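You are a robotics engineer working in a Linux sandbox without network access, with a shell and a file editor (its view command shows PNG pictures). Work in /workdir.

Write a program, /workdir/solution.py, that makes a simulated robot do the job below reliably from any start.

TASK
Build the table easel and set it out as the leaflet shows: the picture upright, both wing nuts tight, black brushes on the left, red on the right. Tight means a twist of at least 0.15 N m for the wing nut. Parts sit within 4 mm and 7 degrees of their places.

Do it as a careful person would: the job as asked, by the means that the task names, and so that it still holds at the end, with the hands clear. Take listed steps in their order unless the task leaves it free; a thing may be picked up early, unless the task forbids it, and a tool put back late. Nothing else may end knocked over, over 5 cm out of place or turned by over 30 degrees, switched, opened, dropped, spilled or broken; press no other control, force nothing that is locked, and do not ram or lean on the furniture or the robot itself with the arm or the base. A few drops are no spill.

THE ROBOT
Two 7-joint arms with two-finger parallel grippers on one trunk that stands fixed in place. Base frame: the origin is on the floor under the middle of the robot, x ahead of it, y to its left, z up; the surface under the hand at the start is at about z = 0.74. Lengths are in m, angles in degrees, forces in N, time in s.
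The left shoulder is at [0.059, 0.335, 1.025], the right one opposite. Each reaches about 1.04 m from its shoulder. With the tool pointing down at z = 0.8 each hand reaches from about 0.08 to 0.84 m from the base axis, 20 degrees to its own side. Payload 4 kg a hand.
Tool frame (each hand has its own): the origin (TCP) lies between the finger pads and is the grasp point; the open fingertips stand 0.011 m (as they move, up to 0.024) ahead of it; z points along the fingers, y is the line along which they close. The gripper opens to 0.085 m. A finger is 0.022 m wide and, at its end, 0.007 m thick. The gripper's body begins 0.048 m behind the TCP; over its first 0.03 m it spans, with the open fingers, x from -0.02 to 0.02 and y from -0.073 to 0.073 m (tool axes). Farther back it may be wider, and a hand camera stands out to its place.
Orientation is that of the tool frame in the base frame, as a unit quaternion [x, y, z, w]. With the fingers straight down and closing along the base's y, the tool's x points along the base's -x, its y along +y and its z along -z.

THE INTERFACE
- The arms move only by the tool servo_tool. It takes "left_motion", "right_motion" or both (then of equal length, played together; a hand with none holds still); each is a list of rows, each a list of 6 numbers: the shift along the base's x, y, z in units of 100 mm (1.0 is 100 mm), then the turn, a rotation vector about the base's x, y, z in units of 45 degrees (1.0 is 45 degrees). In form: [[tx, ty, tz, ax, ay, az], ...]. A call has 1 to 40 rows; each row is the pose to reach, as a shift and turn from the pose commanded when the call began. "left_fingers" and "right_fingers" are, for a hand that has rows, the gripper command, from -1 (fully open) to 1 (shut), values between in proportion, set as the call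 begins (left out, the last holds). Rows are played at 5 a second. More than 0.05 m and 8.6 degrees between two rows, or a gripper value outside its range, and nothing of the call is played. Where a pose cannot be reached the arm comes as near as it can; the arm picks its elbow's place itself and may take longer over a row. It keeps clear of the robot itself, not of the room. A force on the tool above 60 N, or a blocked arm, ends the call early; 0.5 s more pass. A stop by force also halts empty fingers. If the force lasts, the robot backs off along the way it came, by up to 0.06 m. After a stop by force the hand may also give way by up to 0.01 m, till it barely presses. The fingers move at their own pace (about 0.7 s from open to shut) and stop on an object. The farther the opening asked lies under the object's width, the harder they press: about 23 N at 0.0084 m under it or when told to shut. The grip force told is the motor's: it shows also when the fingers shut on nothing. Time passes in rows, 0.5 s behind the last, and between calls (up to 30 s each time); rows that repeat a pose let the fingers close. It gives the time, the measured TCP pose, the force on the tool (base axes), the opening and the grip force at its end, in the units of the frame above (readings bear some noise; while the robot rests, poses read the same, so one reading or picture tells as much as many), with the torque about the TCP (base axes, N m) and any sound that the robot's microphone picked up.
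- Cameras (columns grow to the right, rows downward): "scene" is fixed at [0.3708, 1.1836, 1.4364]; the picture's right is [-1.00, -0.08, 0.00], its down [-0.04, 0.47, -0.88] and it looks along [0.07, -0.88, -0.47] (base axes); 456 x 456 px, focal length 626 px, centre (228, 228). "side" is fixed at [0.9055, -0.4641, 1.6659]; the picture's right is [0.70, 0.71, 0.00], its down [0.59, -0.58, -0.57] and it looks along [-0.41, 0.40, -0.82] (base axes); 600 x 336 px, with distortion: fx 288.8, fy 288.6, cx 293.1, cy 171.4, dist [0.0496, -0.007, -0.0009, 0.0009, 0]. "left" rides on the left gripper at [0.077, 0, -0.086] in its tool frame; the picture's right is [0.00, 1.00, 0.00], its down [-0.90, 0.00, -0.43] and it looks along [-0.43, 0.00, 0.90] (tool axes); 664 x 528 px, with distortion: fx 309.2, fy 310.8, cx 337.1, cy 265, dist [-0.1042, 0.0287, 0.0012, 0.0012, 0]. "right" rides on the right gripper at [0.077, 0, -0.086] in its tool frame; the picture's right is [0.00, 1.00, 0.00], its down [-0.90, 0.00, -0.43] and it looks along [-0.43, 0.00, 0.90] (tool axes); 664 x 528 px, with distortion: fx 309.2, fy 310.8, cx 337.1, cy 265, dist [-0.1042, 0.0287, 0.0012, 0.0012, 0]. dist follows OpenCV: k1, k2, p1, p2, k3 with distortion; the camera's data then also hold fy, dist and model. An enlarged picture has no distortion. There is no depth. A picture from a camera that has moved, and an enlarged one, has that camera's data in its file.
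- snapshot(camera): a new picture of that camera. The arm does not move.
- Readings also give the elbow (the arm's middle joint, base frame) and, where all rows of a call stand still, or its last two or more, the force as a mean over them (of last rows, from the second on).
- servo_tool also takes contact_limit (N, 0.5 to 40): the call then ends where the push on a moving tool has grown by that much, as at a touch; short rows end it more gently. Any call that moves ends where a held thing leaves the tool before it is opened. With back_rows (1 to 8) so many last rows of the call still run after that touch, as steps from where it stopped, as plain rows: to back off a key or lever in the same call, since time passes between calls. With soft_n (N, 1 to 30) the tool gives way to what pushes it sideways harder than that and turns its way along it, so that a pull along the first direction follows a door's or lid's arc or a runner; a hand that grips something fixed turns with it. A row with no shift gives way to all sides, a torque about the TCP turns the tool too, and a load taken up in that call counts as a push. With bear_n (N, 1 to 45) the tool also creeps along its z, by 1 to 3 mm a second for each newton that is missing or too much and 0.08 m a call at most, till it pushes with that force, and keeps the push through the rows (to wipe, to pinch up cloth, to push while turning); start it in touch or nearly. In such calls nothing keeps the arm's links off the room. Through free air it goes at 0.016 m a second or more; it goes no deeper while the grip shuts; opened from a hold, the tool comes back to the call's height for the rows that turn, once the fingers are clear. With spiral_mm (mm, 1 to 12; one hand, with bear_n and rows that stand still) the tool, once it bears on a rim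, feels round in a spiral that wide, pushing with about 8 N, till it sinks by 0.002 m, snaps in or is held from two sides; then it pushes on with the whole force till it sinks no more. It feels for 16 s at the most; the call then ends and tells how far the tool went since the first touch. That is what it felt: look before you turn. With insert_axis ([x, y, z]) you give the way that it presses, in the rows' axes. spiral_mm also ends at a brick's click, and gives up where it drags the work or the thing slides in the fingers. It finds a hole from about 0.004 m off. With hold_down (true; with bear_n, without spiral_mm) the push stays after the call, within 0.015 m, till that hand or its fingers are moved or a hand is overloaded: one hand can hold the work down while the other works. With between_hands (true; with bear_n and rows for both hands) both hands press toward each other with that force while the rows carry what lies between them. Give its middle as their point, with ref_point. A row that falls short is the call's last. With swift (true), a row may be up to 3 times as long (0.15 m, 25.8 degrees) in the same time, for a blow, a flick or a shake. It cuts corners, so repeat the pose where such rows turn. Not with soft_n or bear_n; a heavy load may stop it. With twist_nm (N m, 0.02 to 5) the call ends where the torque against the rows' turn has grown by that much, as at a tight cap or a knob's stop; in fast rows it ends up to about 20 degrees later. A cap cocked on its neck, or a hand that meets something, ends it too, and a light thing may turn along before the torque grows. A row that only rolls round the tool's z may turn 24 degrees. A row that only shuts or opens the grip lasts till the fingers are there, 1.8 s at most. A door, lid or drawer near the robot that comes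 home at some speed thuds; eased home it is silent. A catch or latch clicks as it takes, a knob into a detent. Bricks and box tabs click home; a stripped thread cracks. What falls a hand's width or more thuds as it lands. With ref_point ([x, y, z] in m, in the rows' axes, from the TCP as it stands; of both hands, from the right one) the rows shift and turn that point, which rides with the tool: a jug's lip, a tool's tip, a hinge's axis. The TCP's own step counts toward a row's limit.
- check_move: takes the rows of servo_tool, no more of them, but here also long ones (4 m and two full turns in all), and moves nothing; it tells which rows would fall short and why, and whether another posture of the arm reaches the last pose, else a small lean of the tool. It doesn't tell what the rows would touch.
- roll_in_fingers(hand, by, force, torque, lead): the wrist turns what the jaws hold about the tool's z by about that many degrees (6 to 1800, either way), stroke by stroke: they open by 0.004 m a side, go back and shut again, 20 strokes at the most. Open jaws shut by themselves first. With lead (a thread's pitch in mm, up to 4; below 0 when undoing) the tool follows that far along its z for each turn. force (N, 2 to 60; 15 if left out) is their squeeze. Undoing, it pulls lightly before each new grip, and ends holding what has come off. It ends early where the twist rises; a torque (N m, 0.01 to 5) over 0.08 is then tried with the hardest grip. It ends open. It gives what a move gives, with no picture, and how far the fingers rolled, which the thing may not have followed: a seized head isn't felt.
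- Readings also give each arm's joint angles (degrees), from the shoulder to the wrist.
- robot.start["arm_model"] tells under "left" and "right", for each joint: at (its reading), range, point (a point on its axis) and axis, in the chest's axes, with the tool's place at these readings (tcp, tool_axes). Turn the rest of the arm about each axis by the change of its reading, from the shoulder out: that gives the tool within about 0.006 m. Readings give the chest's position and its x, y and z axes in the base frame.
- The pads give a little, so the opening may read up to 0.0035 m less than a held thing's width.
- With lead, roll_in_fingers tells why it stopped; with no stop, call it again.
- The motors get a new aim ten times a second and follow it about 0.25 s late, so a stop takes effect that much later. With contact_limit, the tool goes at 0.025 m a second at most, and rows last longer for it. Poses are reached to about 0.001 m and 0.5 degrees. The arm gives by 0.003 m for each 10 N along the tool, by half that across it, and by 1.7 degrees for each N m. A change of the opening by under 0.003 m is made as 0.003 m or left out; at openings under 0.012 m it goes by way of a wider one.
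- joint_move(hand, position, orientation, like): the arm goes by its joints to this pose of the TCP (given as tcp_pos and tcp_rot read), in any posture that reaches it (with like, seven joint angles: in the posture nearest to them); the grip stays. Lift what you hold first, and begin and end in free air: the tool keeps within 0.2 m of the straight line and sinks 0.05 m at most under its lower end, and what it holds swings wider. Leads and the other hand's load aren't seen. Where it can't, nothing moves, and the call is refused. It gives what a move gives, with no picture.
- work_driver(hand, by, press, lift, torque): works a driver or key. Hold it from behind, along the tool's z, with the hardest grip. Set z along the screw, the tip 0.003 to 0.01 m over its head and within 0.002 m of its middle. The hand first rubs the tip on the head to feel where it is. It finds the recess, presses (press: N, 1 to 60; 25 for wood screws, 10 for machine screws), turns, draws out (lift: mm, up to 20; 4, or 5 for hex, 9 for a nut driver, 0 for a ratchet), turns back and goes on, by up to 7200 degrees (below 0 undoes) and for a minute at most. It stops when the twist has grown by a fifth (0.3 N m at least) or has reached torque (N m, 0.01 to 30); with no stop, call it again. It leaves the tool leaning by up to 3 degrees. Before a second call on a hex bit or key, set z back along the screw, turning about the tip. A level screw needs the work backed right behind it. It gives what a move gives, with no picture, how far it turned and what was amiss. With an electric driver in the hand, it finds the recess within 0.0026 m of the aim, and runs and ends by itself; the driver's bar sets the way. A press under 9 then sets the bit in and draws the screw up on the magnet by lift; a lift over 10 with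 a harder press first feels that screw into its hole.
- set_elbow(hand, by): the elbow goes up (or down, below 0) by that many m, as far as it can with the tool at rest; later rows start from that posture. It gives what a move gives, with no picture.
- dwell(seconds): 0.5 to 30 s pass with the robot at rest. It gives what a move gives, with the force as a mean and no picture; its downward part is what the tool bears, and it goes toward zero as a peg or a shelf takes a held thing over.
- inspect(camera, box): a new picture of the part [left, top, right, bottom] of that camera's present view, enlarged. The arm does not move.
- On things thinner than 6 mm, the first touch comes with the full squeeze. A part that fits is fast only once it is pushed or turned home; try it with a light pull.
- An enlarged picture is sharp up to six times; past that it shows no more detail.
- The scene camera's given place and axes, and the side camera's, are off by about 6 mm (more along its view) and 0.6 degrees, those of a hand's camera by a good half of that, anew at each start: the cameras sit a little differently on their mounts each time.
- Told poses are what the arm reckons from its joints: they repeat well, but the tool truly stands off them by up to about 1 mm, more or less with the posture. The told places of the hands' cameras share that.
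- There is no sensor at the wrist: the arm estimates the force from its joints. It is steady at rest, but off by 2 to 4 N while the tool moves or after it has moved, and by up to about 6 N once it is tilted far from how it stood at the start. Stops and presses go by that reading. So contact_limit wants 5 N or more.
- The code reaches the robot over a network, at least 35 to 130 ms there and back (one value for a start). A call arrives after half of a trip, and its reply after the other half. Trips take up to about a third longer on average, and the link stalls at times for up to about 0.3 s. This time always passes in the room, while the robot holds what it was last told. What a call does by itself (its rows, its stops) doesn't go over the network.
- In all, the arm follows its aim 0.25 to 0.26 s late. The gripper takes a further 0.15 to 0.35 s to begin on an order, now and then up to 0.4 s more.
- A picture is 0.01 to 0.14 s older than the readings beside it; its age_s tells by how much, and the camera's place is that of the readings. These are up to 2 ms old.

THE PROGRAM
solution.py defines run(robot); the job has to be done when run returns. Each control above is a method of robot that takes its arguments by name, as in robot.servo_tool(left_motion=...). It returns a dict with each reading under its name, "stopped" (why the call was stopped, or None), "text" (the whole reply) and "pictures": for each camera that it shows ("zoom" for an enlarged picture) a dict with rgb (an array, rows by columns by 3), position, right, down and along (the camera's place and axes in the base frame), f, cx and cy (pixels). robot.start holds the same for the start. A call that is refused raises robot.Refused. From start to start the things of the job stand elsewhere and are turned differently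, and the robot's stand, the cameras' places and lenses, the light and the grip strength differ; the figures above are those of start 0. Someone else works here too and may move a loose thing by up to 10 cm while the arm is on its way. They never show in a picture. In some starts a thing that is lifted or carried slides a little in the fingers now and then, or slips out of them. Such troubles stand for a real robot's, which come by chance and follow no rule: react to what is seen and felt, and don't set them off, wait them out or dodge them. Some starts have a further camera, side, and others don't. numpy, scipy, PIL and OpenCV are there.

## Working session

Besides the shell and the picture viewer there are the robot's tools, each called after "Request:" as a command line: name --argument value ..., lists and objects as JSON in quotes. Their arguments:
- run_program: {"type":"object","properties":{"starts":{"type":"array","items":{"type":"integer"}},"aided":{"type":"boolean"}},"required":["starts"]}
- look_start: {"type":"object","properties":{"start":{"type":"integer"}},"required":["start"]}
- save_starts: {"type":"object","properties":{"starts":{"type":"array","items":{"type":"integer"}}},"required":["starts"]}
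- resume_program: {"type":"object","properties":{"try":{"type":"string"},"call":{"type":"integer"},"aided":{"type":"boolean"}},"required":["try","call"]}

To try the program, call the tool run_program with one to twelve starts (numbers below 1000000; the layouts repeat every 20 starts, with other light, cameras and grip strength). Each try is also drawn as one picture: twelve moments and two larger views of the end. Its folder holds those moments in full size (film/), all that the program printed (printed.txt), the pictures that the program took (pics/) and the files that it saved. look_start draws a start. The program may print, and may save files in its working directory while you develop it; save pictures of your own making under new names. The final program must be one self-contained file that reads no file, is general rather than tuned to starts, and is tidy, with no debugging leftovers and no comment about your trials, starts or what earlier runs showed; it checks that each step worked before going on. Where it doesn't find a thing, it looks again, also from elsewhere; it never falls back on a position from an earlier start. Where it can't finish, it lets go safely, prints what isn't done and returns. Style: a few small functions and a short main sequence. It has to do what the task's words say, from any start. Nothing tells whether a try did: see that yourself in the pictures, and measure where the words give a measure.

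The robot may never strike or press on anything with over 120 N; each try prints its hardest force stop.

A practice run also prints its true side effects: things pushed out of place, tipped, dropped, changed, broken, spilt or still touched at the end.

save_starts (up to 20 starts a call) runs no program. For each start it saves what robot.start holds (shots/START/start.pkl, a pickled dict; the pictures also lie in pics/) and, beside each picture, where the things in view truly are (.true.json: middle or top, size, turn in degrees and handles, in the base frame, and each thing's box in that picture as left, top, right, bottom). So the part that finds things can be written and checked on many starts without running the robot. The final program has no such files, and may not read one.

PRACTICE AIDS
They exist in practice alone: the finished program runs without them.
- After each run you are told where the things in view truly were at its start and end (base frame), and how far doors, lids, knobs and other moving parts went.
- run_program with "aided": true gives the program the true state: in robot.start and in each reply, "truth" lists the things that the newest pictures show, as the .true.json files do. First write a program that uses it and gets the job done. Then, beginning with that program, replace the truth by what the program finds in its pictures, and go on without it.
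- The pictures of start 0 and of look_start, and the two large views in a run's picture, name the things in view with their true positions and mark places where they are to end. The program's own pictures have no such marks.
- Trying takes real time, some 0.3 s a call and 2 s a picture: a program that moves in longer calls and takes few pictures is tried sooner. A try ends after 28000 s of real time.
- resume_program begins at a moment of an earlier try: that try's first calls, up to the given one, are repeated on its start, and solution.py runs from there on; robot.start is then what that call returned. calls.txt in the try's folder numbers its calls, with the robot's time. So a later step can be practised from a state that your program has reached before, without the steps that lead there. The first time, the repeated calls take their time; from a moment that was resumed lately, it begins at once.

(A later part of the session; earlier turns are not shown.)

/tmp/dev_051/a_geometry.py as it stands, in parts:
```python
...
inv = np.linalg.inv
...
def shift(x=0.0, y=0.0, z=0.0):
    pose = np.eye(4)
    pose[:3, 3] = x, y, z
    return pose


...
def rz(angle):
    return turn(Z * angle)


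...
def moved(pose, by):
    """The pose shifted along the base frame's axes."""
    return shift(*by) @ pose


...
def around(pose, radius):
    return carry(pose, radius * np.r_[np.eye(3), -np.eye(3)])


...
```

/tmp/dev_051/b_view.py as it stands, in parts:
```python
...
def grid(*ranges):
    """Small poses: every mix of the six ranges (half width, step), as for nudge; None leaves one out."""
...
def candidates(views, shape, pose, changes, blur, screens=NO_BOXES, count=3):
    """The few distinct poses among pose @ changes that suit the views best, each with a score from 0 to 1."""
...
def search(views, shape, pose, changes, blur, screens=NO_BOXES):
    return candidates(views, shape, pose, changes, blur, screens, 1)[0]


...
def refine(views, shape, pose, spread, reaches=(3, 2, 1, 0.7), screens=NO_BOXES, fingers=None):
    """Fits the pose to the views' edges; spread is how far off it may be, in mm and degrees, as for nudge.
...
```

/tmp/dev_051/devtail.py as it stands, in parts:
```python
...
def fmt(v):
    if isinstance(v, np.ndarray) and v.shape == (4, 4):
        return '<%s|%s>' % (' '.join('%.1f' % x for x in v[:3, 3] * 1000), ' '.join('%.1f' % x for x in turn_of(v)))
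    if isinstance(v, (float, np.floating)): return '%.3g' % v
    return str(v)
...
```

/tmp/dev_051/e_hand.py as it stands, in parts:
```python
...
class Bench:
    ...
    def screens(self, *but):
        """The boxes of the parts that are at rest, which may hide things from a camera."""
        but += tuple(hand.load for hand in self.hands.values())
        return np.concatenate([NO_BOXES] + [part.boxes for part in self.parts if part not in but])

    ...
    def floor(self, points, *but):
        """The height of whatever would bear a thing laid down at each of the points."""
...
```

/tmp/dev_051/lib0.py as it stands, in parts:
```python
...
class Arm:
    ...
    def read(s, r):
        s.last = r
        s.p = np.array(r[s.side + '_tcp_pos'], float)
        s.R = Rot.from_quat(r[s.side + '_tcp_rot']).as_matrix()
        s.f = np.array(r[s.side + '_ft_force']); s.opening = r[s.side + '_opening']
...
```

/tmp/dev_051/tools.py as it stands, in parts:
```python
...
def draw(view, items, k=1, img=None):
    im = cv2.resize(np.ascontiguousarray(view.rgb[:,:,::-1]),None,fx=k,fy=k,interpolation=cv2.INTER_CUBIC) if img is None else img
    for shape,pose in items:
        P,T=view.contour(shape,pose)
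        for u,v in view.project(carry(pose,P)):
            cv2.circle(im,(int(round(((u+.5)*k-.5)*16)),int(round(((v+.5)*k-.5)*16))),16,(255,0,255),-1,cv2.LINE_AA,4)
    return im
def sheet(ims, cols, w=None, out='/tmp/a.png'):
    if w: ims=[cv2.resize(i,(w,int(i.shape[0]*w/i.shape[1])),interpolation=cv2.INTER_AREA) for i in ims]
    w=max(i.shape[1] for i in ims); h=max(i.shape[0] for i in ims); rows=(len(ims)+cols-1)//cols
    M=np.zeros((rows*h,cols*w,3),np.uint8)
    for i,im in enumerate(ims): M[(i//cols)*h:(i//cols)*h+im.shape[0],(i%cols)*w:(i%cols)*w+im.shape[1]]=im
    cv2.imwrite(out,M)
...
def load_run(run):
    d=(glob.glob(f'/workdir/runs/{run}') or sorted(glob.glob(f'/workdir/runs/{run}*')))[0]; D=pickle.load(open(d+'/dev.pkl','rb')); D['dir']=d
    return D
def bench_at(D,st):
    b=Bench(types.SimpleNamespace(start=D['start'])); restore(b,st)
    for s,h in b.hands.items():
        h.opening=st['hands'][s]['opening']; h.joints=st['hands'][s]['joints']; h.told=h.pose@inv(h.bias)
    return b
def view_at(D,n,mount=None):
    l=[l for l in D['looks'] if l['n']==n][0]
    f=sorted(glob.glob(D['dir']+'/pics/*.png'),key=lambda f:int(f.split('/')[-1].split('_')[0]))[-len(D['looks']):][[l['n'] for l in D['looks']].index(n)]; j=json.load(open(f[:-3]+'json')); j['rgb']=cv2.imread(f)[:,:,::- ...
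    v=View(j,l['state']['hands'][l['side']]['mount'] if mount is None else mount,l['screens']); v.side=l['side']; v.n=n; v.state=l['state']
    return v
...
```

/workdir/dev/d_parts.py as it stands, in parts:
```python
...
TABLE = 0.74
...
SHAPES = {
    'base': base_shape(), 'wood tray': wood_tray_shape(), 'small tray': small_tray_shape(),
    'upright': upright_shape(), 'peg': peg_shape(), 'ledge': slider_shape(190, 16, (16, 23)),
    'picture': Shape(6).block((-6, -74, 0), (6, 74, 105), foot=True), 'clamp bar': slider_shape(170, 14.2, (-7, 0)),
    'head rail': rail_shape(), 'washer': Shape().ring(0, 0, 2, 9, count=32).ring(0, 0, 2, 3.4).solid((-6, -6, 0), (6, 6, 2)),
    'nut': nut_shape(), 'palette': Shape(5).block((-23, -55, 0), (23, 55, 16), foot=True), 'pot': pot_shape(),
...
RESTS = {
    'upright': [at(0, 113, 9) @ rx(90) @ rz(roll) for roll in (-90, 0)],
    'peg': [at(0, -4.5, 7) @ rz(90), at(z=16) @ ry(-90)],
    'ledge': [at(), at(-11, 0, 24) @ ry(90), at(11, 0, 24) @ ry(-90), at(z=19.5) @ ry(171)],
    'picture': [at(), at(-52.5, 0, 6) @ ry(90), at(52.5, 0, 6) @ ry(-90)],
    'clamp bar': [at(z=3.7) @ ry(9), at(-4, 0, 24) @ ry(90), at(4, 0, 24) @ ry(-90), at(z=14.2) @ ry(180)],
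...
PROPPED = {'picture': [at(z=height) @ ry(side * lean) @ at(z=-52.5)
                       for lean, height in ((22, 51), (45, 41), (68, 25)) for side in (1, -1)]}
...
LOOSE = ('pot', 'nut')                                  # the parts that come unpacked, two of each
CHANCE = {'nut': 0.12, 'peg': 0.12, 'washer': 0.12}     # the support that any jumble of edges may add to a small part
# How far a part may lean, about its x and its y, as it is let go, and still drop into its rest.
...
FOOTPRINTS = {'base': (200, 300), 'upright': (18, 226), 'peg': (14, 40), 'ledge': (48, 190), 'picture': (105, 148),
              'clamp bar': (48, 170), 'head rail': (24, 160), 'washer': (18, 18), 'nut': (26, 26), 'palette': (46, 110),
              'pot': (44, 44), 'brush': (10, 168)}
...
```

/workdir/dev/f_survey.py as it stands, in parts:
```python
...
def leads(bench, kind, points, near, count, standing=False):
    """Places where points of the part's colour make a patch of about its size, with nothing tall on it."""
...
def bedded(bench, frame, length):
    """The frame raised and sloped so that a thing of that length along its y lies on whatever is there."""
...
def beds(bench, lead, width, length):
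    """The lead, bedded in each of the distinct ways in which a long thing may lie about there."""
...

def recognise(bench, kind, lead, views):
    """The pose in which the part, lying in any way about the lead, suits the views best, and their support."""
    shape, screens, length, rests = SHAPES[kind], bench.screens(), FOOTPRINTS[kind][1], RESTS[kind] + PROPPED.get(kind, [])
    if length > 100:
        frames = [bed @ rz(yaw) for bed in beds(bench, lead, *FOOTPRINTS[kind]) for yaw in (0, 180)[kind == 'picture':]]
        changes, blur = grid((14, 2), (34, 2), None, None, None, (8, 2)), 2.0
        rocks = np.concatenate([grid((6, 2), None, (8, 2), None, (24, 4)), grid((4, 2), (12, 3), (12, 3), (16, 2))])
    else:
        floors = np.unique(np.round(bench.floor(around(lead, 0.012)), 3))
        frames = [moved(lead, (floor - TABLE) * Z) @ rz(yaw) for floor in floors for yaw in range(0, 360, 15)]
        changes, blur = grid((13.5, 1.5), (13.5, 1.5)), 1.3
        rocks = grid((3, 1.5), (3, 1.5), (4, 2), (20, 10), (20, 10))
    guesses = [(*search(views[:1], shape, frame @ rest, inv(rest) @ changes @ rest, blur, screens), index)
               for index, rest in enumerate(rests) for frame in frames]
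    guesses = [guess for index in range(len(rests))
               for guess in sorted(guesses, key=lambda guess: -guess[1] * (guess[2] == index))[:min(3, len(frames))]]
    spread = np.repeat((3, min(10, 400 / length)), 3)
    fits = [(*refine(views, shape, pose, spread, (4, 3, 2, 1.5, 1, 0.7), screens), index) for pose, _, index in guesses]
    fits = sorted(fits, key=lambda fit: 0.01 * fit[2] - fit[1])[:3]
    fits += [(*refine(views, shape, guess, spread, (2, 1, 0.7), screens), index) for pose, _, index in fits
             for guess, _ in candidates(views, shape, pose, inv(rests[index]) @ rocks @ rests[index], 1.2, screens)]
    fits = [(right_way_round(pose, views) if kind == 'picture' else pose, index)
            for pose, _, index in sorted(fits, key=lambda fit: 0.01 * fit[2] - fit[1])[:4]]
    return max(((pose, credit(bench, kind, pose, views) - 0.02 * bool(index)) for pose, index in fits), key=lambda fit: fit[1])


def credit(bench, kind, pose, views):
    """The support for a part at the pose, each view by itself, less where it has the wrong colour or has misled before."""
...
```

```bash
cd /workdir; ls runs | tail -5; d=$(ls -d runs/052*); ls $d; cat /tmp/t169.py; grep -n "" $d/log.txt 2>/dev/null | sed -n '1,200p' | cut -c1-170 | grep -v greening | tail -70; cat dev/tools.py
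```

```text
051_start173
051_start174
051_start175
052_start143
053_start144
calls.txt
dev.pkl
film
film.png
log.txt
pics
printed.txt
solution.py
exec(open('/workdir/dev/tools.py').read())
RUN='051_start169'
names=[f.split('/')[-1][:-4] for f in sorted(glob.glob('/workdir/runs/%s/pics/*.png'%RUN),key=lambda f:int(f.split('/')[-1].split('_')[0]))]
import types
def calib(ns):
    mount=np.zeros(6); views=[from_run(RUN,n,mount) for n in ns]; places=[]
    for v in views: v.screens=(v.told@inv(CAMERA))@gripper_boxes(0.085)[:11]
    P=shift(.604,.015,TABLE)@rz(-5)
    for v in views:
        pose,_=search([v],SHAPES['base'],P,grid((22,2),(22,2),(8,8),None,None,(3,1.5)),2)
        places.append(place_of(refine([v],SHAPES['base'],pose,(4,4,8,.3,.3,2),(4,3,2,1))[0]))
    terms=np.concatenate([np.c_[np.eye(3)[:,:2],-v.pose[:3,:3]] for v in views])
    s=np.linalg.lstsq(terms,np.concatenate(places-TABLE*Z),rcond=None)[0]; mount[:3]+=s[2:]/MM
    P,sup=refine(views,SHAPES['base'],shift(*s[:2],TABLE)@rz(yaw_of(pose)),(3,3,.3,.02,.02,2),(3,2,1.5,1,.7),fingers=pad_shape(.0853))
    print(mount,fmt(P),sup); return mount
ML=calib(['039_left','041_left','044_left']); MR=calib(['060_right','063_right','075_right'])
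def V(n,m=None):
    v=from_run(RUN,n,ML if m is None else m); v.screens=(v.told@inv(CAMERA))@gripper_boxes(0.085)[:11]; return v
start=pickle.load(open(glob.glob('/workdir/shots/*/start.pkl')[0],'rb'))
b=Bench(types.SimpleNamespace(start=start))
b.parts=[Part('base',shift(.583,.009,TABLE)@rz(-2))]
for kind,P in (('wood tray',shift(.598,.329,TABLE)@rz(1)),('small tray',shift(.591,-.29,TABLE))):
    b.parts+=[Part(kind,P)]+[Part(n,P@pl) for n,pl in PACKED[kind]]
for p,c in zip(b.all('brush'),('black','red','black','red')): p.colour=c
for kind,colour,seat in STEPS[:5]:
    p=[p for p in b.all(kind) if p.seat is None][0]; p.pose=b.base.pose@seat; p.seat=seat; p.fast=True
b.parts+=[Part('pot',shift(.438,-.079,TABLE)),Part('pot',shift(.654,-.495,TABLE))]
pic=b.all('picture')[0]; b.parts.remove(pic)
scan=[V(n) for n in ('438_left','440_left','442_left')]
print(see_easel(b,*scan))
pts=points_of([scan]); near=np.array([.642,.21,TABLE])

if __name__=='__main__':
    L=leads(b,'picture',pts,near,2,True)
    t=time.time(); print([fmt(f) for f in beds(b,L[0],105,148)]); r=recognise(b,'picture',L[0],scan[::2]); print(fmt(r[0]),r[1],time.time()-t)
    sheet([draw(v,[(SHAPES['picture'],r[0])],2)[100:600,500:1000] for v in scan],3)
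1:[366 642s] plan picture 0.555 3 left <0.0 -10.0 109.3|127.3 127.3 -0.0> <-0.1 0.0 0.9|0.0 -9.0 0.0>
2:[369 647s]   group picture 1 inf <-0.7 -0.1 0.4|-0.0 -0.0 -0.1> 1
3:[372 653s]   creep 0.501 None [ 1.4 -1.5  1.2]
4:[373 655s] gripped 12 12 [ 1.4 -1.6  1.3]
5:[375 657s] held picture <-0.3 -0.0 -0.3|-0.0 -0.3 -0.1> 0.981
6:[379 664s] DROPPED [ 14. -10.   5.]
7:[379 664s] TROUBLE picture the picture is not where it was
8:[379 664s] === checkpoint trouble
9:[382 668s]   group picture 1 inf <-0.8 -0.0 0.0|-0.0 -0.0 0.1> 0.593
10:[385 671s] tray <-0.9 0.5 0.0|0.0 0.0 -0.1> 0.755
11:[393 686s]   rectangle <522.0 278.0 740.0|0.0 0.0 0.0> 0.546
12:[393 686s]   rectangle <592.0 472.0 740.0|0.0 0.0 90.0> 0.256
13:[393 686s]   rectangle <592.0 384.0 740.0|0.0 0.0 90.0> 0.256
14:[393 686s]   rectangle <528.0 384.0 740.0|0.0 0.0 90.0> 0.24
15:[393 686s]   rectangle <478.0 472.0 740.0|0.0 0.0 90.0> 0.217
48:[398 698s] recognise picture <535.3 292.9 871.3|179.6 2.6 0.7> [0.76 0.63] [1. 1.] 0.225
49:[398 698s] recognise picture <535.3 292.9 871.8|179.6 2.5 0.5> [0.76 0.66] [1. 1.] 0.485
50:[398 698s] recognise picture <535.3 292.9 870.9|179.6 2.6 0.9> [0.76 0.61] [1. 1.] 0.0808
51:[398 698s] recognise picture <534.8 304.8 860.1|-2.8 178.1 -22.9> [0.81 0.5 ] [1. 1.] -6.26
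84:[408 724s] recognise picture <577.0 432.1 748.4|-70.2 -70.1 -68.6> [0.44 0.36] [1. 1.] 0.0811
85:[408 724s] recognise picture <578.1 434.8 732.7|-65.0 -64.9 -71.9> [0.43 0.32] [1. 1.] -13.3
86:[408 724s] recognise picture <577.1 539.3 743.5|73.6 -73.5 66.3> [0.4 0.3] [1. 1.] -13.4
87:[408 724s] recognise picture <578.2 434.9 732.9|-65.3 -65.3 -71.8> [0.43 0.3 ] [1. 1.] -13.1
120:[418 746s] recognise picture <559.1 419.2 751.9|18.5 -18.4 88.6> [0.35 0.6 ] [1. 1.] 6.03
121:[418 746s] recognise picture <564.9 419.2 752.2|17.8 -19.0 88.9> [0.41 0.5 ] [1. 1.] 6.28
122:[418 746s] recognise picture <559.4 419.1 750.5|18.2 -18.2 88.7> [0.38 0.56] [1. 1.] 5.4
123:[418 746s] recognise picture <566.1 419.1 750.6|18.2 -18.2 88.7> [0.35 0.55] [1. 1.] 5.42
156:[423 766s] recognise picture <505.9 424.9 755.3|66.7 -66.9 71.0> [0.57 0.59] [1. 1.] -20.1
157:[423 766s] recognise picture <506.2 424.9 755.3|66.9 -67.1 70.8> [0.57 0.6 ] [1. 1.] -20.4
158:[423 766s] recognise picture <506.0 424.9 755.3|66.7 -66.9 71.0> [0.59 0.57] [1. 1.] -20.1
159:[423 766s] recognise picture <505.6 424.8 755.3|66.4 -66.4 71.2> [0.5  0.59] [1. 1.] -19.7
192:[428 784s] recognise picture <479.1 434.2 733.2|-69.2 -69.2 -69.3> [0.52 0.5 ] [1. 1.] -12.8
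193:[428 784s] recognise picture <479.1 434.2 733.2|-69.4 -69.2 -69.2> [0.52 0.51] [1. 1.] -13
194:[428 784s] recognise picture <479.1 434.2 733.2|-69.2 -69.1 -69.3> [0.52 0.49] [1. 1.] -12.9
195:[428 784s] recognise picture <479.2 434.3 733.1|-68.7 -69.0 -69.8> [0.52 0.46] [1. 1.] -13.2
196:[428 784s] plan picture inf 0
197:[428 784s] plan picture inf 0
198:[428 784s] plan picture inf 0
199:[428 784s] plan picture inf 0
200:[428 784s] plan picture inf 0
import sys, pickle, glob, os
for f in sorted(glob.glob('/workdir/dev/[a-z]_*.py')):
    exec(compile(open(f).read(),f,'exec'))
exec(open('/workdir/dev/devtail.py').read())
np.set_printoptions(precision=2, suppress=True, linewidth=200)
def draw(view, items, k=1, img=None):
    im = cv2.resize(np.ascontiguousarray(view.rgb[:,:,::-1]),None,fx=k,fy=k,interpolation=cv2.INTER_CUBIC) if img is None else img
    for shape,pose in items:
        P,T=view.contour(shape,pose)
        for u,v in view.project(carry(pose,P)):
            cv2.circle(im,(int(round(((u+.5)*k-.5)*16)),int(round(((v+.5)*k-.5)*16))),16,(255,0,255),-1,cv2.LINE_AA,4)
    return im
def sheet(ims, cols, w=None, out='/tmp/a.png'):
    if w: ims=[cv2.resize(i,(w,int(i.shape[0]*w/i.shape[1])),interpolation=cv2.INTER_AREA) for i in ims]
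    w=max(i.shape[1] for i in ims); h=max(i.shape[0] for i in ims); rows=(len(ims)+cols-1)//cols
    M=np.zeros((rows*h,cols*w,3),np.uint8)
    for i,im in enumerate(ims): M[(i//cols)*h:(i//cols)*h+im.shape[0],(i%cols)*w:(i%cols)*w+im.shape[1]]=im
    cv2.imwrite(out,M)
def ortho(view, frame, xr, yr, res):
    xs=np.arange(xr[1],xr[0],-res); ys=np.arange(yr[1],yr[0],-res)
    G=np.stack(np.meshgrid(xs,ys,indexing='ij'),-1); G=np.concatenate([G,np.zeros_like(G[...,:1])],-1)*MM
    im=np.ascontiguousarray(view.sample(view.rgb,view.project(carry(frame,G)))[:,:,::-1])
    for x in np.arange(np.ceil(xr[0]/20)*20,xr[1],20):
        r=min(im.shape[0]-1,int((xr[1]-x)/res)); im[r,::4]=(255,255,0); cv2.putText(im,f'{x:.0f}',(0,r),0,.35,(255,0,0))
    for y in np.arange(np.ceil(yr[0]/20)*20,yr[1],20):
        c=min(im.shape[1]-1,int((yr[1]-y)/res)); im[::4,c]=(255,255,0); cv2.putText(im,f'{y:.0f}',(c,10),0,.35,(255,0,0))
    return im
def fit_dims(views, build, par, free, mounts=(), reaches=(5,4,3,2,1.5,1,1,.7,.7), per_view=0.0, quiet=False):
    """build(par)->[(shape,pose)]; free names; mounts: arrays adjusted in place; per_view: sigma mm of own camera offsets"""
    par=dict(par); base=[v.mount for v in views]; own=np.zeros((len(views),6))
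    m0=[m.copy() for m in mounts]
    def setx(x):
        p=dict(par); p.update(zip(free,x[:len(free)])); k=len(free)
        for m in mounts: m[:]=x[k:k+6]; k+=6
        for i,v in enumerate(views): v.mount=base[i]+(x[k+6*i:k+6*i+6] if per_view else 0)
        return p
    x=np.r_[[par[k] for k in free],*mounts,own.ravel() if per_view else []]
    w0=np.r_[[1/20]*len(free),*[[1/4]*3+[1/.5]*3]*len(mounts),([1/per_view]*3+[1/(per_view*.15)]*3)*len(views) if per_view else []]
    x0=x.copy()
    for reach in reaches:
        items=build(setx(x)); M=[]
        for vi,v in enumerate(views):
            for ii,(s,T) in enumerate(items):
                P,D=v.contour(s,T,np.concatenate([NO_BOXES]+[T2@s2.boxes for jj,(s2,T2) in enumerate(items) if jj!=ii])); A=s.contour(carry(inv(T),place_of(v.pose)))[0]; idx=np.array([np.abs(A-p_).sum(1).argmin() for p_ in P],int)
                if len(P)==0: continue
                px,n,sc=v.edge_pixels(T,P,D); off,st=v.find_edges(px,n,np.maximum(reach*sc,2))
                ok=st>0.05
                M.append((vi,ii,idx[ok],(px+n*off[:,None])[ok],n[ok],sc[ok]))
        def res(x,items=None,only=None,r0=None):
            p=setx(x); items=items or build(p); out=[]
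            for j,(vi,ii,idx,q,n,sc) in enumerate(M):
                if only is not None and vi!=only: out.append(r0[j]); continue
                s,T=items[ii]; v=views[vi]
                P=s.contour(carry(inv(T),place_of(v.pose)))[0][idx]
                out.append(((v.project(carry(T,P))-q)*n).sum(1)/sc)
            return out
        R0=res(x); r=np.concatenate(R0); nf=len(free); nm=nf+6*len(mounts)
        J=np.stack([(np.concatenate(res(x+1e-3*np.eye(len(x))[k],None if k<nf else items,(k-nm)//6 if k>=nm else None,R0))-r)/1e-3 for k in range(len(x))],1)
        d=np.zeros(len(x))
        for it in range(12):
            e=r+J@d; c=max(reach*(0.6 if it<4 else .25),.2); w=1/(1+(e/c)**2)**2/0.3**2
            d=np.linalg.solve(J.T@(J*w[:,None])+np.diag(w0**2),-J.T@(w*r)-w0**2*(x-x0))
        x=x+d
    p=setx(x); e=r+J@d
    if not quiet:
        print('n',len(e),'inl',np.mean(abs(e)<.3).round(2),'med',np.median(abs(e)).round(3)); print({k:round(float(p[k]),2) for k in free}); print(*mounts)
    fit_dims.own=x[nm:].reshape(-1,6)
    for i,v in enumerate(views): v.mount=base[i]
    return p
def tool_of(rd,s):
    T=shift(*rd[s+'_tcp_pos']); T[:3,:3]=Rotation.from_quat(rd[s+'_tcp_rot']).as_matrix(); return T
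import json
CAMT=shift(.077,0,-.086)@turn([-19.93,-19.93,88.4])
def from_run(run,n,mount):
    j=json.load(open(f'/workdir/runs/{run}/pics/{n}.json')); j['rgb']=cv2.imread(f'/workdir/runs/{run}/pics/{n}.png')[:,:,::-1]
    return View(j,mount)
def hit(v,px,frame):
    o=carry(inv(frame),place_of(v.pose)); d=v.rays(px)@frame[:3,:3]
    return (o+d*(-o[2]/d[:,2:]))*1000

def draw_boxes(view,boxes,im,k=1,col=(0,255,0)):
    C=corners_of(boxes).reshape(-1,8,3)
    for c in C:
        for a in range(8):
            for b in (1,2,4):
                if a&b: continue
                P=np.linspace(c[a],c[a|b],8)
                if carry(inv(view.pose),P)[:,2].min()<0.01: continue
                cv2.polylines(im,[((view.project(P)+.5)*k).astype(np.int32)],False,col,1,cv2.LINE_AA)
    return im
import types
def load_run(run):
    d=(glob.glob(f'/workdir/runs/{run}') or sorted(glob.glob(f'/workdir/runs/{run}*')))[0]; D=pickle.load(open(d+'/dev.pkl','rb')); D['dir']=d
    return D
def bench_at(D,st):
    b=Bench(types.SimpleNamespace(start=D['start'])); restore(b,st)
    for s,h in b.hands.items():
        h.opening=st['hands'][s]['opening']; h.joints=st['hands'][s]['joints']; h.told=h.pose@inv(h.bias)
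    return b
def view_at(D,n,mount=None):
    l=[l for l in D['looks'] if l['n']==n][0]
    f=sorted(glob.glob(D['dir']+'/pics/*.png'),key=lambda f:int(f.split('/')[-1].split('_')[0]))[-len(D['looks']):][[l['n'] for l in D['looks']].index(n)]; j=json.load(open(f[:-3]+'json')); j['rgb']=cv2.imread(f)[:,:,::-1]
    v=View(j,l['state']['hands'][l['side']]['mount'] if mount is None else mount,l['screens']); v.side=l['side']; v.n=n; v.state=l['state']
    return v
def views_of(D):
    st=D['states'][max(D['states'])] if D['states'] else D['looks'][-1]['state']
    return [view_at(D,l['n'],st['hands'][l['side']]['mount']) for l in D['looks']]
```

```bash
cd /workdir; cat > /tmp/t143.py <<'EOF'
exec(open('/workdir/dev/tools.py').read())
D=load_run('052')
print([(l['n'],l['side']) for l in D['looks']])
ns=[l['n'] for l in D['looks'] if 393<l['n']<=398]
vs=[view_at(D,n) for n in ns]
b=bench_at(D,vs[-1].state)
print([p.kind for p in b.parts])
if __name__=='__main__':
    truth=shift(.515,.284,.818-.0525)@rz(2)
    t=time.time(); r=recognise(b,'picture',shift(.522,.278,TABLE),vs); print(fmt(r[0]),r[1],time.time()-t)
    r2=refine(vs,SHAPES['picture'],truth,np.repeat((3,3),3),(4,3,2,1.5,1,.7),b.screens()); print(fmt(r2[0]),r2[1], credit(b,'picture',r2[0],vs))
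    sheet([draw(v,[(SHAPES['picture'],P)],1) for P in (r[0],r2[0]) for v in vs],2)
EOF
python3 /tmp/t143.py 2>&1 | grep -v greening | tail -20 | cut -c1-200; grep -n "def search" -A22 dev/b_view.py; grep -n "def refine" -A30 dev/b_view.py; grep -n "def candidates" -A22 dev/b_view.py; grep -n "def grid" -A14 dev/b_view.py
```

```text
[(369, 'left'), (375, 'left'), (382, 'left'), (385, 'left'), (388, 'left'), (389, 'left'), (391, 'left'), (393, 'left'), (396, 'left'), (398, 'left'), (401, 'left'), (408, 'left'), (411, 'left'), (418
['base', 'wood tray', 'upright', 'upright', 'ledge', 'clamp bar', 'head rail', 'small tray', 'peg', 'peg', 'washer', 'washer', 'palette', 'brush', 'brush', 'brush', 'brush', 'pot', 'pot', 'nut', 'nut'
[0 0s] recognise picture <535.3 292.9 871.3|179.6 2.6 0.7> [0.76 0.63] [1. 1.] 0.225
[0 0s] recognise picture <535.3 292.9 871.8|179.6 2.5 0.5> [0.76 0.66] [1. 1.] 0.485
[0 0s] recognise picture <535.3 292.9 870.9|179.6 2.6 0.9> [0.76 0.61] [1. 1.] 0.0808
[0 0s] recognise picture <534.8 304.8 860.1|-2.8 178.1 -22.9> [0.81 0.5 ] [1. 1.] -6.26
<535.3 292.9 871.8|179.6 2.5 0.5> 0.7101381042059008 9.075175285339355
[0 0s] recognise picture <515.7 282.8 766.5|-0.0 -0.0 1.8> [1. 1.] [1. 1.] 0.927
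<515.7 282.8 766.5|-0.0 -0.0 1.8> 1.0 1.0
127:def search(views, shape, pose, changes, blur, screens=NO_BOXES):
128-    return candidates(views, shape, pose, changes, blur, screens, 1)[0]
129-
130-
131-def edge_errors(view, shape, pose, reach, screens):
132-    """How far the picture's edges lie off the shape's, in mm, and how that changes with its pose, the camera's and its size."""
133-    points, tangents = view.contour(shape, pose, screens)
134-    if len(points) < 2:
135-        return np.zeros(0), np.zeros((0, 13)), np.zeros(0), np.zeros(0, bool)
136-    pixels, normals, scale = view.edge_pixels(pose, points, tangents)
137-    offset, strength = view.find_edges(pixels, normals, np.maximum(reach * scale, 2))
138-    steps = [nudge(step) for step in 0.01 * np.eye(6)]
139-    poses = [pose @ step for step in steps] + [view.pose @ inv(step) @ inv(view.pose) @ pose for step in steps]
140-    middle, growth = points.mean(axis=0), 1 + 0.01 * MM / np.linalg.norm(points.std(axis=0))
141-    poses.append(pose @ shift(*middle) @ np.diag([growth, growth, growth, 1]) @ shift(*-middle))
142-    slopes = np.stack([((view.project(carry(other, points)) - pixels) * normals).sum(axis=1) for other in poses], 1)
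143-    return offset / scale, 100 * slopes / scale[:, None], np.hypot(0.12, 0.3 / scale), strength > 0.05
144-
145-
146-def refine(views, shape, pose, spread, reaches=(3, 2, 1, 0.7), screens=NO_BOXES, fingers=None):
147-    """Fits the pose to the views' edges; spread is how far off it may be, in mm and degrees, as for nudge.
148-
149-    Given the shape of the fingers in the views, it fits the mount that they share too. Gives the pose and
146:def refine(views, shape, pose, spread, reaches=(3, 2, 1, 0.7), screens=NO_BOXES, fingers=None):
147-    """Fits the pose to the views' edges; spread is how far off it may be, in mm and degrees, as for nudge.
148-
149-    Given the shape of the fingers in the views, it fits the mount that they share too. Gives the pose and
150-    the share of the shape's edges that the views bear out."""
151-    spread = np.maximum(np.r_[spread, np.repeat((3, 0.5), 3) * bool(fingers), 0.2], 1e-3)
152-    total, support = np.zeros(13), 0.0
153-    for reach in reaches:
154-        found = [edge_errors(view, shape, pose @ nudge(total[:6]), reach, screens) for view in views]
155-        for view in views if fingers else ():
156-            found.append(edge_errors(view, fingers, view.told @ inv(CAMERA), reach, NO_BOXES))
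157-            found[-1][1][:, [0, 1, 2, 3, 4, 5, 12]] = 0
158-        errors, slopes, noise, seen = map(np.concatenate, zip(*found))
159-        if len(errors) < 6:
160-            return pose, 0.0
161-        trust = seen / noise ** 2 * min(1, (60 if fingers else 12) * len(views) / len(errors))
162-        step = np.zeros(13)
163-        for width in [0.7] * 3 + [0.3] * 5:
164-            weights = trust / (1 + ((errors - slopes @ step) / np.maximum(width * reach, 1.5 * noise)) ** 2) ** 2
165-            step = np.linalg.solve(slopes.T @ (slopes * weights[:, None]) + np.diag(spread ** -2),
166-                                   slopes.T @ (weights * errors) - total / spread ** 2)
167-        total[:12] += step[:12]
168-        if fingers:
169-            views[0].mount += step[6:12]
170-        support = np.mean(seen & (np.abs(errors - slopes @ step) < 0.25 + 1.5 * noise))
171-    return pose @ nudge(total[:6]), support
172-
173-
174-def backing(views, shape, pose, rival, screens):
175-    """The share of the shape's edges that the views bear out, among those that a rival pose would have elsewhere."""
176-    errors, slopes, noise, seen = map(np.concatenate, zip(*[edge_errors(view, shape, pose, 0.7, screens) for view in views]))
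115:def candidates(views, shape, pose, changes, blur, screens=NO_BOXES, count=3):
116-    """The few distinct poses among pose @ changes that suit the views best, each with a score from 0 to 1."""
117-    scores = np.mean([view.contrast(shape, pose, changes, blur, screens) for view in views], axis=0)
118-    corners = np.einsum('mij,nj->mni', changes[:, :3], np.c_[corners_of(shape.boxes[:2]), np.ones(8 * len(shape.boxes[:2]))])
119-    found = []
120-    while len(found) < count and scores.max() >= 0:
121-        best = scores.argmax()
122-        found.append((pose @ changes[best], scores[best]))
123-        scores[np.linalg.norm(corners - corners[best], axis=2).max(axis=1) < 2.5 * blur * MM] = -1
124-    return found
125-
126-
127-def search(views, shape, pose, changes, blur, screens=NO_BOXES):
128-    return candidates(views, shape, pose, changes, blur, screens, 1)[0]
129-
130-
131-def edge_errors(view, shape, pose, reach, screens):
132-    """How far the picture's edges lie off the shape's, in mm, and how that changes with its pose, the camera's and its size."""
133-    points, tangents = view.contour(shape, pose, screens)
134-    if len(points) < 2:
135-        return np.zeros(0), np.zeros((0, 13)), np.zeros(0), np.zeros(0, bool)
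136-    pixels, normals, scale = view.edge_pixels(pose, points, tangents)
137-    offset, strength = view.find_edges(pixels, normals, np.maximum(reach * scale, 2))
105:def grid(*ranges):
106-    """Small poses: every mix of the six ranges (half width, step), as for nudge; None leaves one out."""
107-    axes = [np.arange(-r[0], r[0] + 1e-6, r[1]) if r else [0.0] for r in ranges + (None,) * (6 - len(ranges))]
108-    mixes = np.stack(np.meshgrid(*axes), -1).reshape(-1, 6)
109-    poses = np.tile(np.eye(4), (len(mixes), 1, 1))
110-    poses[:, :3, :3] = Rotation.from_rotvec(mixes[:, 3:], degrees=True).as_matrix()
111-    poses[:, :3, 3] = mixes[:, :3] * MM
112-    return poses
113-
114-
115-def candidates(views, shape, pose, changes, blur, screens=NO_BOXES, count=3):
116-    """The few distinct poses among pose @ changes that suit the views best, each with a score from 0 to 1."""
117-    scores = np.mean([view.contrast(shape, pose, changes, blur, screens) for view in views], axis=0)
118-    corners = np.einsum('mij,nj->mni', changes[:, :3], np.c_[corners_of(shape.boxes[:2]), np.ones(8 * len(shape.boxes[:2]))])
119-    found = []
```

View /tmp/a.png

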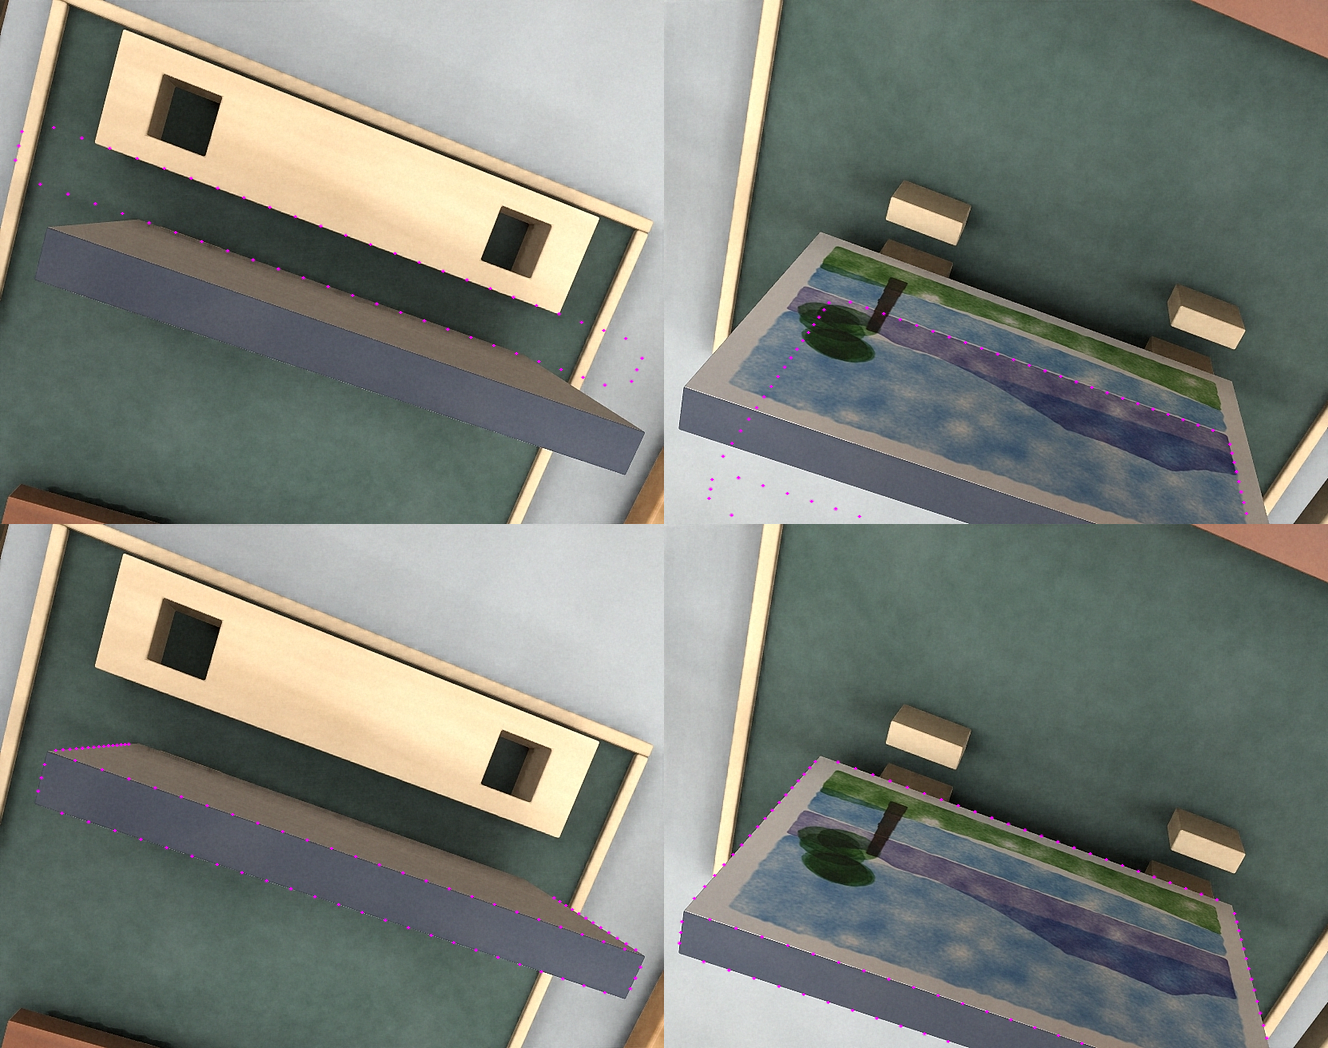

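```bash
cd /workdir; cat > /tmp/t143b.py <<'EOF'
__name__='x'
exec(open('/tmp/t143.py').read())
lead=shift(.522,.278,TABLE); shape=SHAPES['picture']; screens=b.screens()
B=beds(b,lead,105,148); print([fmt(f) for f in B])
ch=grid((14, 2), (34, 2), None, None, None, (8, 2))
for f in B:
    for name,V in (('0',vs[:1]),('1',vs[1:]),('both',vs)):
        t=time.time(); c=candidates(V,shape,f,ch,2.0,screens,3); print(name,[(fmt(p),round(s,2)) for p,s in c],round(time.time()-t,2))
EOF
python3 /tmp/t143b.py 2>&1 | tail -20 | cut -c1-260; grep -n "'picture'" dev/*.py | grep -v "^dev/main\|^dev/x\|^dev/m1\|plantest\|droptest\|offs" | cut -c1-190
```

```text
[(369, 'left'), (375, 'left'), (382, 'left'), (385, 'left'), (388, 'left'), (389, 'left'), (391, 'left'), (393, 'left'), (396, 'left'), (398, 'left'), (401, 'left'), (408, 'left'), (411, 'left'), (418, 'left'), (421, 'left'), (423, 'left'), (426, 'left'), (428
['base', 'wood tray', 'upright', 'upright', 'ledge', 'clamp bar', 'head rail', 'small tray', 'peg', 'peg', 'washer', 'washer', 'palette', 'brush', 'brush', 'brush', 'brush', 'pot', 'pot', 'nut', 'nut']
['<522.0 278.0 760.2|-10.8 0.0 0.0>', '<522.0 278.0 765.5|-0.0 0.0 0.0>', '<522.0 278.0 746.0|0.0 0.0 0.0>', '<522.0 278.0 772.5|0.0 0.0 0.0>']
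0 [('<534.0 281.9 759.4|-10.8 0.2 2.0>', np.float32(0.86)), ('<534.0 287.8 758.3|-10.8 0.2 2.0>', np.float32(0.82)), ('<534.0 276.0 760.5|-10.8 0.2 2.0>', np.float32(0.8))] 0.12
1 [('<520.0 264.2 762.8|-10.8 -0.6 -6.0>', np.float32(0.84)), ('<516.0 264.2 762.8|-10.8 -0.2 -2.0>', np.float32(0.83)), ('<520.0 278.0 760.2|-10.8 -0.4 -4.0>', np.float32(0.79))] 0.17
both [('<534.0 287.8 758.3|-10.8 0.2 2.0>', np.float32(0.62)), ('<516.0 264.2 762.8|-10.8 0.4 4.0>', np.float32(0.62)), ('<534.0 281.9 759.4|-10.8 0.2 2.0>', np.float32(0.61))] 0.28
0 [('<534.0 290.0 765.5|-0.0 0.0 2.0>', np.float32(0.8)), ('<534.0 302.0 765.5|-0.0 0.0 2.0>', np.float32(0.8)), ('<534.0 296.0 765.5|-0.0 0.0 2.0>', np.float32(0.78))] 0.12
1 [('<516.0 284.0 765.5|-0.0 0.0 2.0>', np.float32(0.99)), ('<516.0 280.0 765.5|-0.0 0.0 4.0>', np.float32(0.92)), ('<518.0 288.0 765.5|-0.0 0.0 0.0>', np.float32(0.89))] 0.17
both [('<516.0 282.0 765.5|-0.0 0.0 2.0>', np.float32(0.78)), ('<516.0 290.0 765.5|-0.0 0.0 2.0>', np.float32(0.69)), ('<516.0 276.0 765.5|-0.0 0.0 2.0>', np.float32(0.68))] 0.29
0 [('<534.0 300.0 746.0|0.0 0.0 2.0>', np.float32(0.88)), ('<534.0 294.0 746.0|0.0 0.0 2.0>', np.float32(0.86)), ('<534.0 286.0 746.0|0.0 0.0 2.0>', np.float32(0.79))] 0.14
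1 [('<532.0 276.0 746.0|0.0 0.0 2.0>', np.float32(0.82)), ('<520.0 280.0 746.0|0.0 0.0 2.0>', np.float32(0.81)), ('<520.0 288.0 746.0|0.0 0.0 0.0>', np.float32(0.8))] 0.2
both [('<534.0 276.0 746.0|0.0 0.0 0.0>', np.float32(0.71)), ('<534.0 294.0 746.0|0.0 0.0 0.0>', np.float32(0.68)), ('<534.0 284.0 746.0|0.0 0.0 0.0>', np.float32(0.67))] 0.35
0 [('<534.0 292.0 772.5|0.0 0.0 2.0>', np.float32(0.82)), ('<534.0 286.0 772.5|0.0 0.0 2.0>', np.float32(0.79)), ('<534.0 300.0 772.5|0.0 0.0 2.0>', np.float32(0.78))] 0.12
1 [('<514.0 284.0 772.5|0.0 0.0 -2.0>', np.float32(0.9)), ('<512.0 284.0 772.5|0.0 0.0 2.0>', np.float32(0.88)), ('<512.0 292.0 772.5|0.0 0.0 2.0>', np.float32(0.87))] 0.16
both [('<516.0 284.0 772.5|0.0 0.0 2.0>', np.float32(0.63)), ('<514.0 286.0 772.5|0.0 0.0 -2.0>', np.float32(0.62)), ('<522.0 286.0 772.5|0.0 0.0 2.0>', np.float32(0.62))] 0.25
dev/d_parts.py:130:    'picture': Shape(6).block((-6, -74, 0), (6, 74, 105), foot=True), 'clamp bar': slider_shape(170, 14.2, (-7, 0)),
dev/d_parts.py:139:                  ('picture', at(55, 0, 6)), ('clamp bar', at(-65, 0, 14.4)), ('head rail', at(-128, 0, 13))],
dev/d_parts.py:150:    'picture': [at(), at(-52.5, 0, 6) @ ry(90), at(52.5, 0, 6) @ ry(-90)],
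dev/d_parts.py:161:PROPPED = {'picture': [at(z=height) @ ry(side * lean) @ at(z=-52.5)
dev/d_parts.py:167:LEANS = {'upright': (20, 20), 'peg': (30, 30), 'ledge': (10, 52), 'picture': (1, 1), 'clamp bar': (10, 52), 'head rail': (20, 50),
dev/d_parts.py:169:FOOTPRINTS = {'base': (200, 300), 'upright': (18, 226), 'peg': (14, 40), 'ledge': (48, 190), 'picture': (105, 148),
dev/f_survey.py:191:        frames = [bed @ rz(yaw) for bed in beds(bench, lead, *FOOTPRINTS[kind]) for yaw in (0, 180)[kind == 'picture':]]
dev/f_survey.py:208:    fits = [(right_way_round(pose, views) if kind == 'picture' else pose, index)
dev/f_survey.py:258:            standing = leads(bench, kind, points, near, 1, standing=True) if kind == 'picture' else []
dev/g_grips.py:82:    'picture': Handling([Grip(at(z=95) @ rz(yaw) @ at(ahead), tilt, 12, 10, abs(tilt) / 60 + abs(ahead) / 60, 12)
dev/g_grips.py:132:    if part.kind == 'picture':
dev/g_grips.py:225:    width = 0.024 if part.kind == 'picture' else width + 0.012 * (length > 0.04)
dev/g_grips.py:263:            if tilt - lean < (92 if part.kind == 'picture' else 68) and rise + lowest[0] < 0.013 and (rank == now or not grip.blind):
dev/h_seeing.py:134:    leans = (45, 30, 55, 10) if part.kind == 'picture' and part.seat is not None or is_racked(part) else LOOK_LEANS
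dev/h_seeing.py:157:    changes = {'nut': grid(None, None, (6, 2), None, None, (90, 7.5)), 'picture': grid((4, 2), (12, 2))}
dev/h_seeing.py:161:    if support > SURE and part.kind in ('picture', 'palette', 'pot') and not is_near(pose, part.pose):
dev/h_seeing.py:173:        if holder.load.kind == 'picture':
dev/i_handling.py:223:        if count % 6 == {'picture': 1, 'ledge': 3, 'clamp bar': 3, 'head rail': 3}.get(hand.load.kind):
dev/i_handling.py:353:        part.pose = seat_of(bench, seat) @ (np.eye(4) if part.kind == 'picture' else turned)
dev/k_job.py:13:    ('ledge', None, FOOT @ at(-7, 0, 57)), ('picture', None, FOOT @ at(-15.5, 0, 73)),
dev/k_job.py:83:        if part.kind == 'picture' and not 0.02 < part.middle[2] - TABLE < 0.05:
dev/k_job.py:113:    elif not (part.kind != 'picture' and plainly_sits(bench, part, hand.look()) or is_at_seat(bench, part)):
dev/k_job.py:195:    picture = bench.all('picture')[0]
```

```bash
cd /workdir; grep -n "CHANCE" dev/[a-z]_*.py | cut -c1-160; python3 - <<'EOF'
p='/workdir/dev/f_survey.py'; s=open(p).read()
a=s.index('def recognise(bench'); b=s.index('    guesses = [guess for index in range(len(rests))')
new='''def ways_to_lie(bench, kind, lead):
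    """The frames about the lead on which the part may rest, the changes to try from them, their blur, and how it may rock."""
    width, length = FOOTPRINTS[kind]
    if length <= 100:
        floors = np.unique(np.round(bench.floor(around(lead, 0.012)), 3))
        frames = [moved(lead, (floor - TABLE) * Z) @ rz(yaw) for floor in floors for yaw in range(0, 360, 15)]
        return frames, grid((13.5, 1.5), (13.5, 1.5)), 1.3, grid((3, 1.5), (3, 1.5), (4, 2), (20, 10), (20, 10))
    changes, rocks = grid((14, 2), (34, 2), None, None, None, (8, 2)), grid((6, 2), None, (8, 2), None, (24, 4))
    if kind == 'picture':
        return beds(bench, lead, width, length), changes, 2.0, np.concatenate([rocks, grid((4, 2), (12, 3), (12, 3), (16, 2))])
    return [bedded(bench, lead, length) @ rz(yaw) for yaw in (0, 180)], changes, 2.0, rocks


def recognise(bench, kind, lead, views):
    """The pose in which the part, lying in any way about the lead, suits the views best, and their support."""
    shape, screens, length, rests = SHAPES[kind], bench.screens(), FOOTPRINTS[kind][1], RESTS[kind] + PROPPED.get(kind, [])
    frames, changes, blur, rocks = ways_to_lie(bench, kind, lead)
    first = views if kind == 'picture' else views[:1]       # one view may show a picture edge on
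    guesses = [(*search(first, shape, frame @ rest, inv(rest) @ changes @ rest, blur, screens), index)
               for index, rest in enumerate(rests) for frame in frames]
'''
s=s[:a]+new+s[b:]
s=s.replace("leads(bench, kind, points, near, 1, standing=True)","leads(bench, kind, points, near, 2, standing=True)")
open(p,'w').write(s)
p='/workdir/dev/d_parts.py'; s=open(p).read()
s=s.replace("CHANCE = {'nut': 0.12, 'peg': 0.12, 'washer': 0.12}     # the support that any jumble of edges may add to a small part",
"CHANCE = {'nut': 0.12, 'peg': 0.12, 'washer': 0.12, 'picture': 0.1}     # the support that other things' edges may add to a part")
open(p,'w').write(s)
EOF
(python3 /tmp/t143.py 2>&1 | grep -v greening | tail -7 | cut -c1-200; cp /tmp/a.png /tmp/a143.png; python3 /tmp/t169.py 2>&1 | grep -v greening | tail -7 | cut -c1-200); sed -n 150,168p dev/h_seeing.py; sed -n 72,135p dev/k_job.py
```

```text
dev/d_parts.py:165:CHANCE = {'nut': 0.12, 'peg': 0.12, 'washer': 0.12}     # the support that any jumble of edges may add to a small part
dev/f_survey.py:226:    return np.mean(supports) - CHANCE.get(kind, 0) - 0.1 * (max(colours) < HUES.get(kind, 0.08)) - 0.03 * min(misled, 3)
dev/i_handling.py:30:    enough = 0.45 if part.kind == 'base' else 0.6 + CHANCE.get(part.kind, 0) * (2.2 if len(part.failed) == 1 else 1)
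dev/k_job.py:54:    part.pose, part.seat, enough = part.lay, None, PLAIN + CHANCE.get(part.kind, 0)
[0 0s] recognise picture <515.7 282.8 766.5|-0.0 -0.0 1.8> [1. 1.] [1. 1.] 0.923
[0 0s] recognise picture <515.7 282.8 766.5|0.0 -0.0 1.8> [1. 1.] [1. 1.] 0.938
[0 0s] recognise picture <515.7 282.8 766.5|-0.0 -0.0 1.8> [1. 1.] [1. 1.] 0.929
[0 0s] recognise picture <515.8 282.8 766.5|-0.0 -0.0 1.8> [1. 1.] [1. 1.] 0.915
<515.7 282.8 766.5|-0.0 -0.0 1.8> 0.9 15.561349153518677
[0 0s] recognise picture <515.7 282.8 766.5|-0.0 -0.0 1.8> [1. 1.] [1. 1.] 0.927
<515.7 282.8 766.5|-0.0 -0.0 1.8> 1.0 0.9
[0 0s]   rectangle <636.0 282.0 740.0|0.0 0.0 0.0> 0.36
['<636.0 218.0 770.3|-18.2 0.0 0.0>', '<636.0 216.5 766.5|-21.0 0.0 0.0>', '<636.0 218.0 750.0|-2.4 0.0 0.0>', '<636.0 218.0 779.8|-10.9 0.0 0.0>', '<636.0 218.7 753.2|14.0 0.0 0.0>']
[0 0s] recognise picture <640.7 236.2 758.8|14.5 0.6 0.7> [0.89 0.86] [1. 1.] 0.277
[0 0s] recognise picture <640.6 236.1 759.0|14.4 0.6 0.7> [0.89 0.86] [1. 1.] 0.505
[0 0s] recognise picture <640.6 236.2 759.2|14.5 0.6 0.7> [0.86 0.85] [1. 1.] 0.573
[0 0s] recognise picture <640.5 236.2 759.6|14.5 0.6 0.7> [0.88 0.84] [1. 1.] 1.07
<640.7 236.2 758.8|14.5 0.6 0.7> 0.775 20.39866042137146


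def is_at_seat(bench, part):
    """Looks from two sides whether the part is at its seat. One that stands askew and can be lifted counts as loose again."""
    views = [view_of(bench, part)]
    views.append(view_of(bench, part, views[0]))
    see_easel(bench, *views)
    changes = {'nut': grid(None, None, (6, 2), None, None, (90, 7.5)), 'picture': grid((4, 2), (12, 2))}
    pose, support = relocate(views, part.shape, part.pose, np.full(6, 1.5),
                             changes.get(part.kind, grid((10, 2), (10, 2), (6, 3))), bench.screens(part))
    trace('seated2', part.kind, inv(part.pose) @ pose, support)
    if support > SURE and part.kind in ('picture', 'palette', 'pot') and not is_near(pose, part.pose):
        part.pose, part.lay, part.seat = pose, pose, None
    elif support > SURE and part.kind == 'nut':
        part.pose = pose
    return support > SURE


def look_across(hand, holder):
        hand = plan_seat(bench, part, seat_of(bench, seat))[1]
        bench.parts.append(other)
        if hand:
            return other
    return None


def set_aside(bench, part, seat, holder):
    """Sets a part down elsewhere: if it is wanted for a seat, in a handier way for that."""
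    _, hand, grip, goal = plan_rest(bench, part, seat if seat is None else seat_of(bench, seat), holder)
    if not (hand or holder):
        if part.kind == 'picture' and not 0.02 < part.middle[2] - TABLE < 0.05:
            raise Missing('the picture lies where no hand can take it')
        return push(bench, part)
    if not hand:
        _, hand, grip, goal = plan_release(bench, holder)
    if not hand:
        raise Trouble(f'there is no place within reach for the {part.kind}')
    if not holder:
        take(hand, part, grip, placing(goal, grip))
    set_down(hand, goal)
    checkpoint(bench, 'set down ' + part.kind)


def move_part(bench, parts, seat, holder):
    """Puts one of the parts in the seat or, if no grip serves for that, sets it or what hinders it aside."""
    plans = [(plan_seat(bench, part, seat_of(bench, seat), holder), part) for part in parts]
    (_, hand, grip, goal), part = min(plans, key=lambda option: option[0][0])
    if hand and not (holder and holder.misses > 1):
        if not holder:
            take(hand, part, grip, placing(goal, grip))
        return put_in(hand, seat, goal.turned)
    hindrance = None if holder else in_the_way(bench, part, seat)
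    return set_aside(bench, hindrance, None, None) if hindrance else set_aside(bench, part, seat, holder)


def make_fast(bench, part):
    """Tightens a nut. Any other part is checked by eye: from where the hand is or, in doubt, from two sides."""
    hand = min(bench.hands.values(), key=lambda hand: np.linalg.norm(place_of(hand.felt) - part.middle))
    if part.kind == 'nut':
        run_down(bench, part, hand)
    elif not (part.kind != 'picture' and plainly_sits(bench, part, hand.look()) or is_at_seat(bench, part)):
        raise Lost(part)
    part.fast = part.seat is not None
    checkpoint(bench, 'done ' + part.kind)


def advance(bench, kind, colour, seat):
    """Does the next thing that one of the leaflet's steps needs."""
    holder = next((hand for hand in bench.hands.values() if hand.load), None)
    if holder:
        see_held(holder)
        if holder.load.kind == kind:
            move_part(bench, [holder.load], seat, holder)
        else:
            set_aside(bench, holder.load, None, holder)
    elif bench.lost:
        part = bench.lost.pop()
        refind(bench, part, seat if part.kind == kind else None)
    elif bench.seated(seat):
        make_fast(bench, bench.seated(seat))
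    else:
        move_part(bench, loose_parts(bench, kind, colour), seat, None)
```

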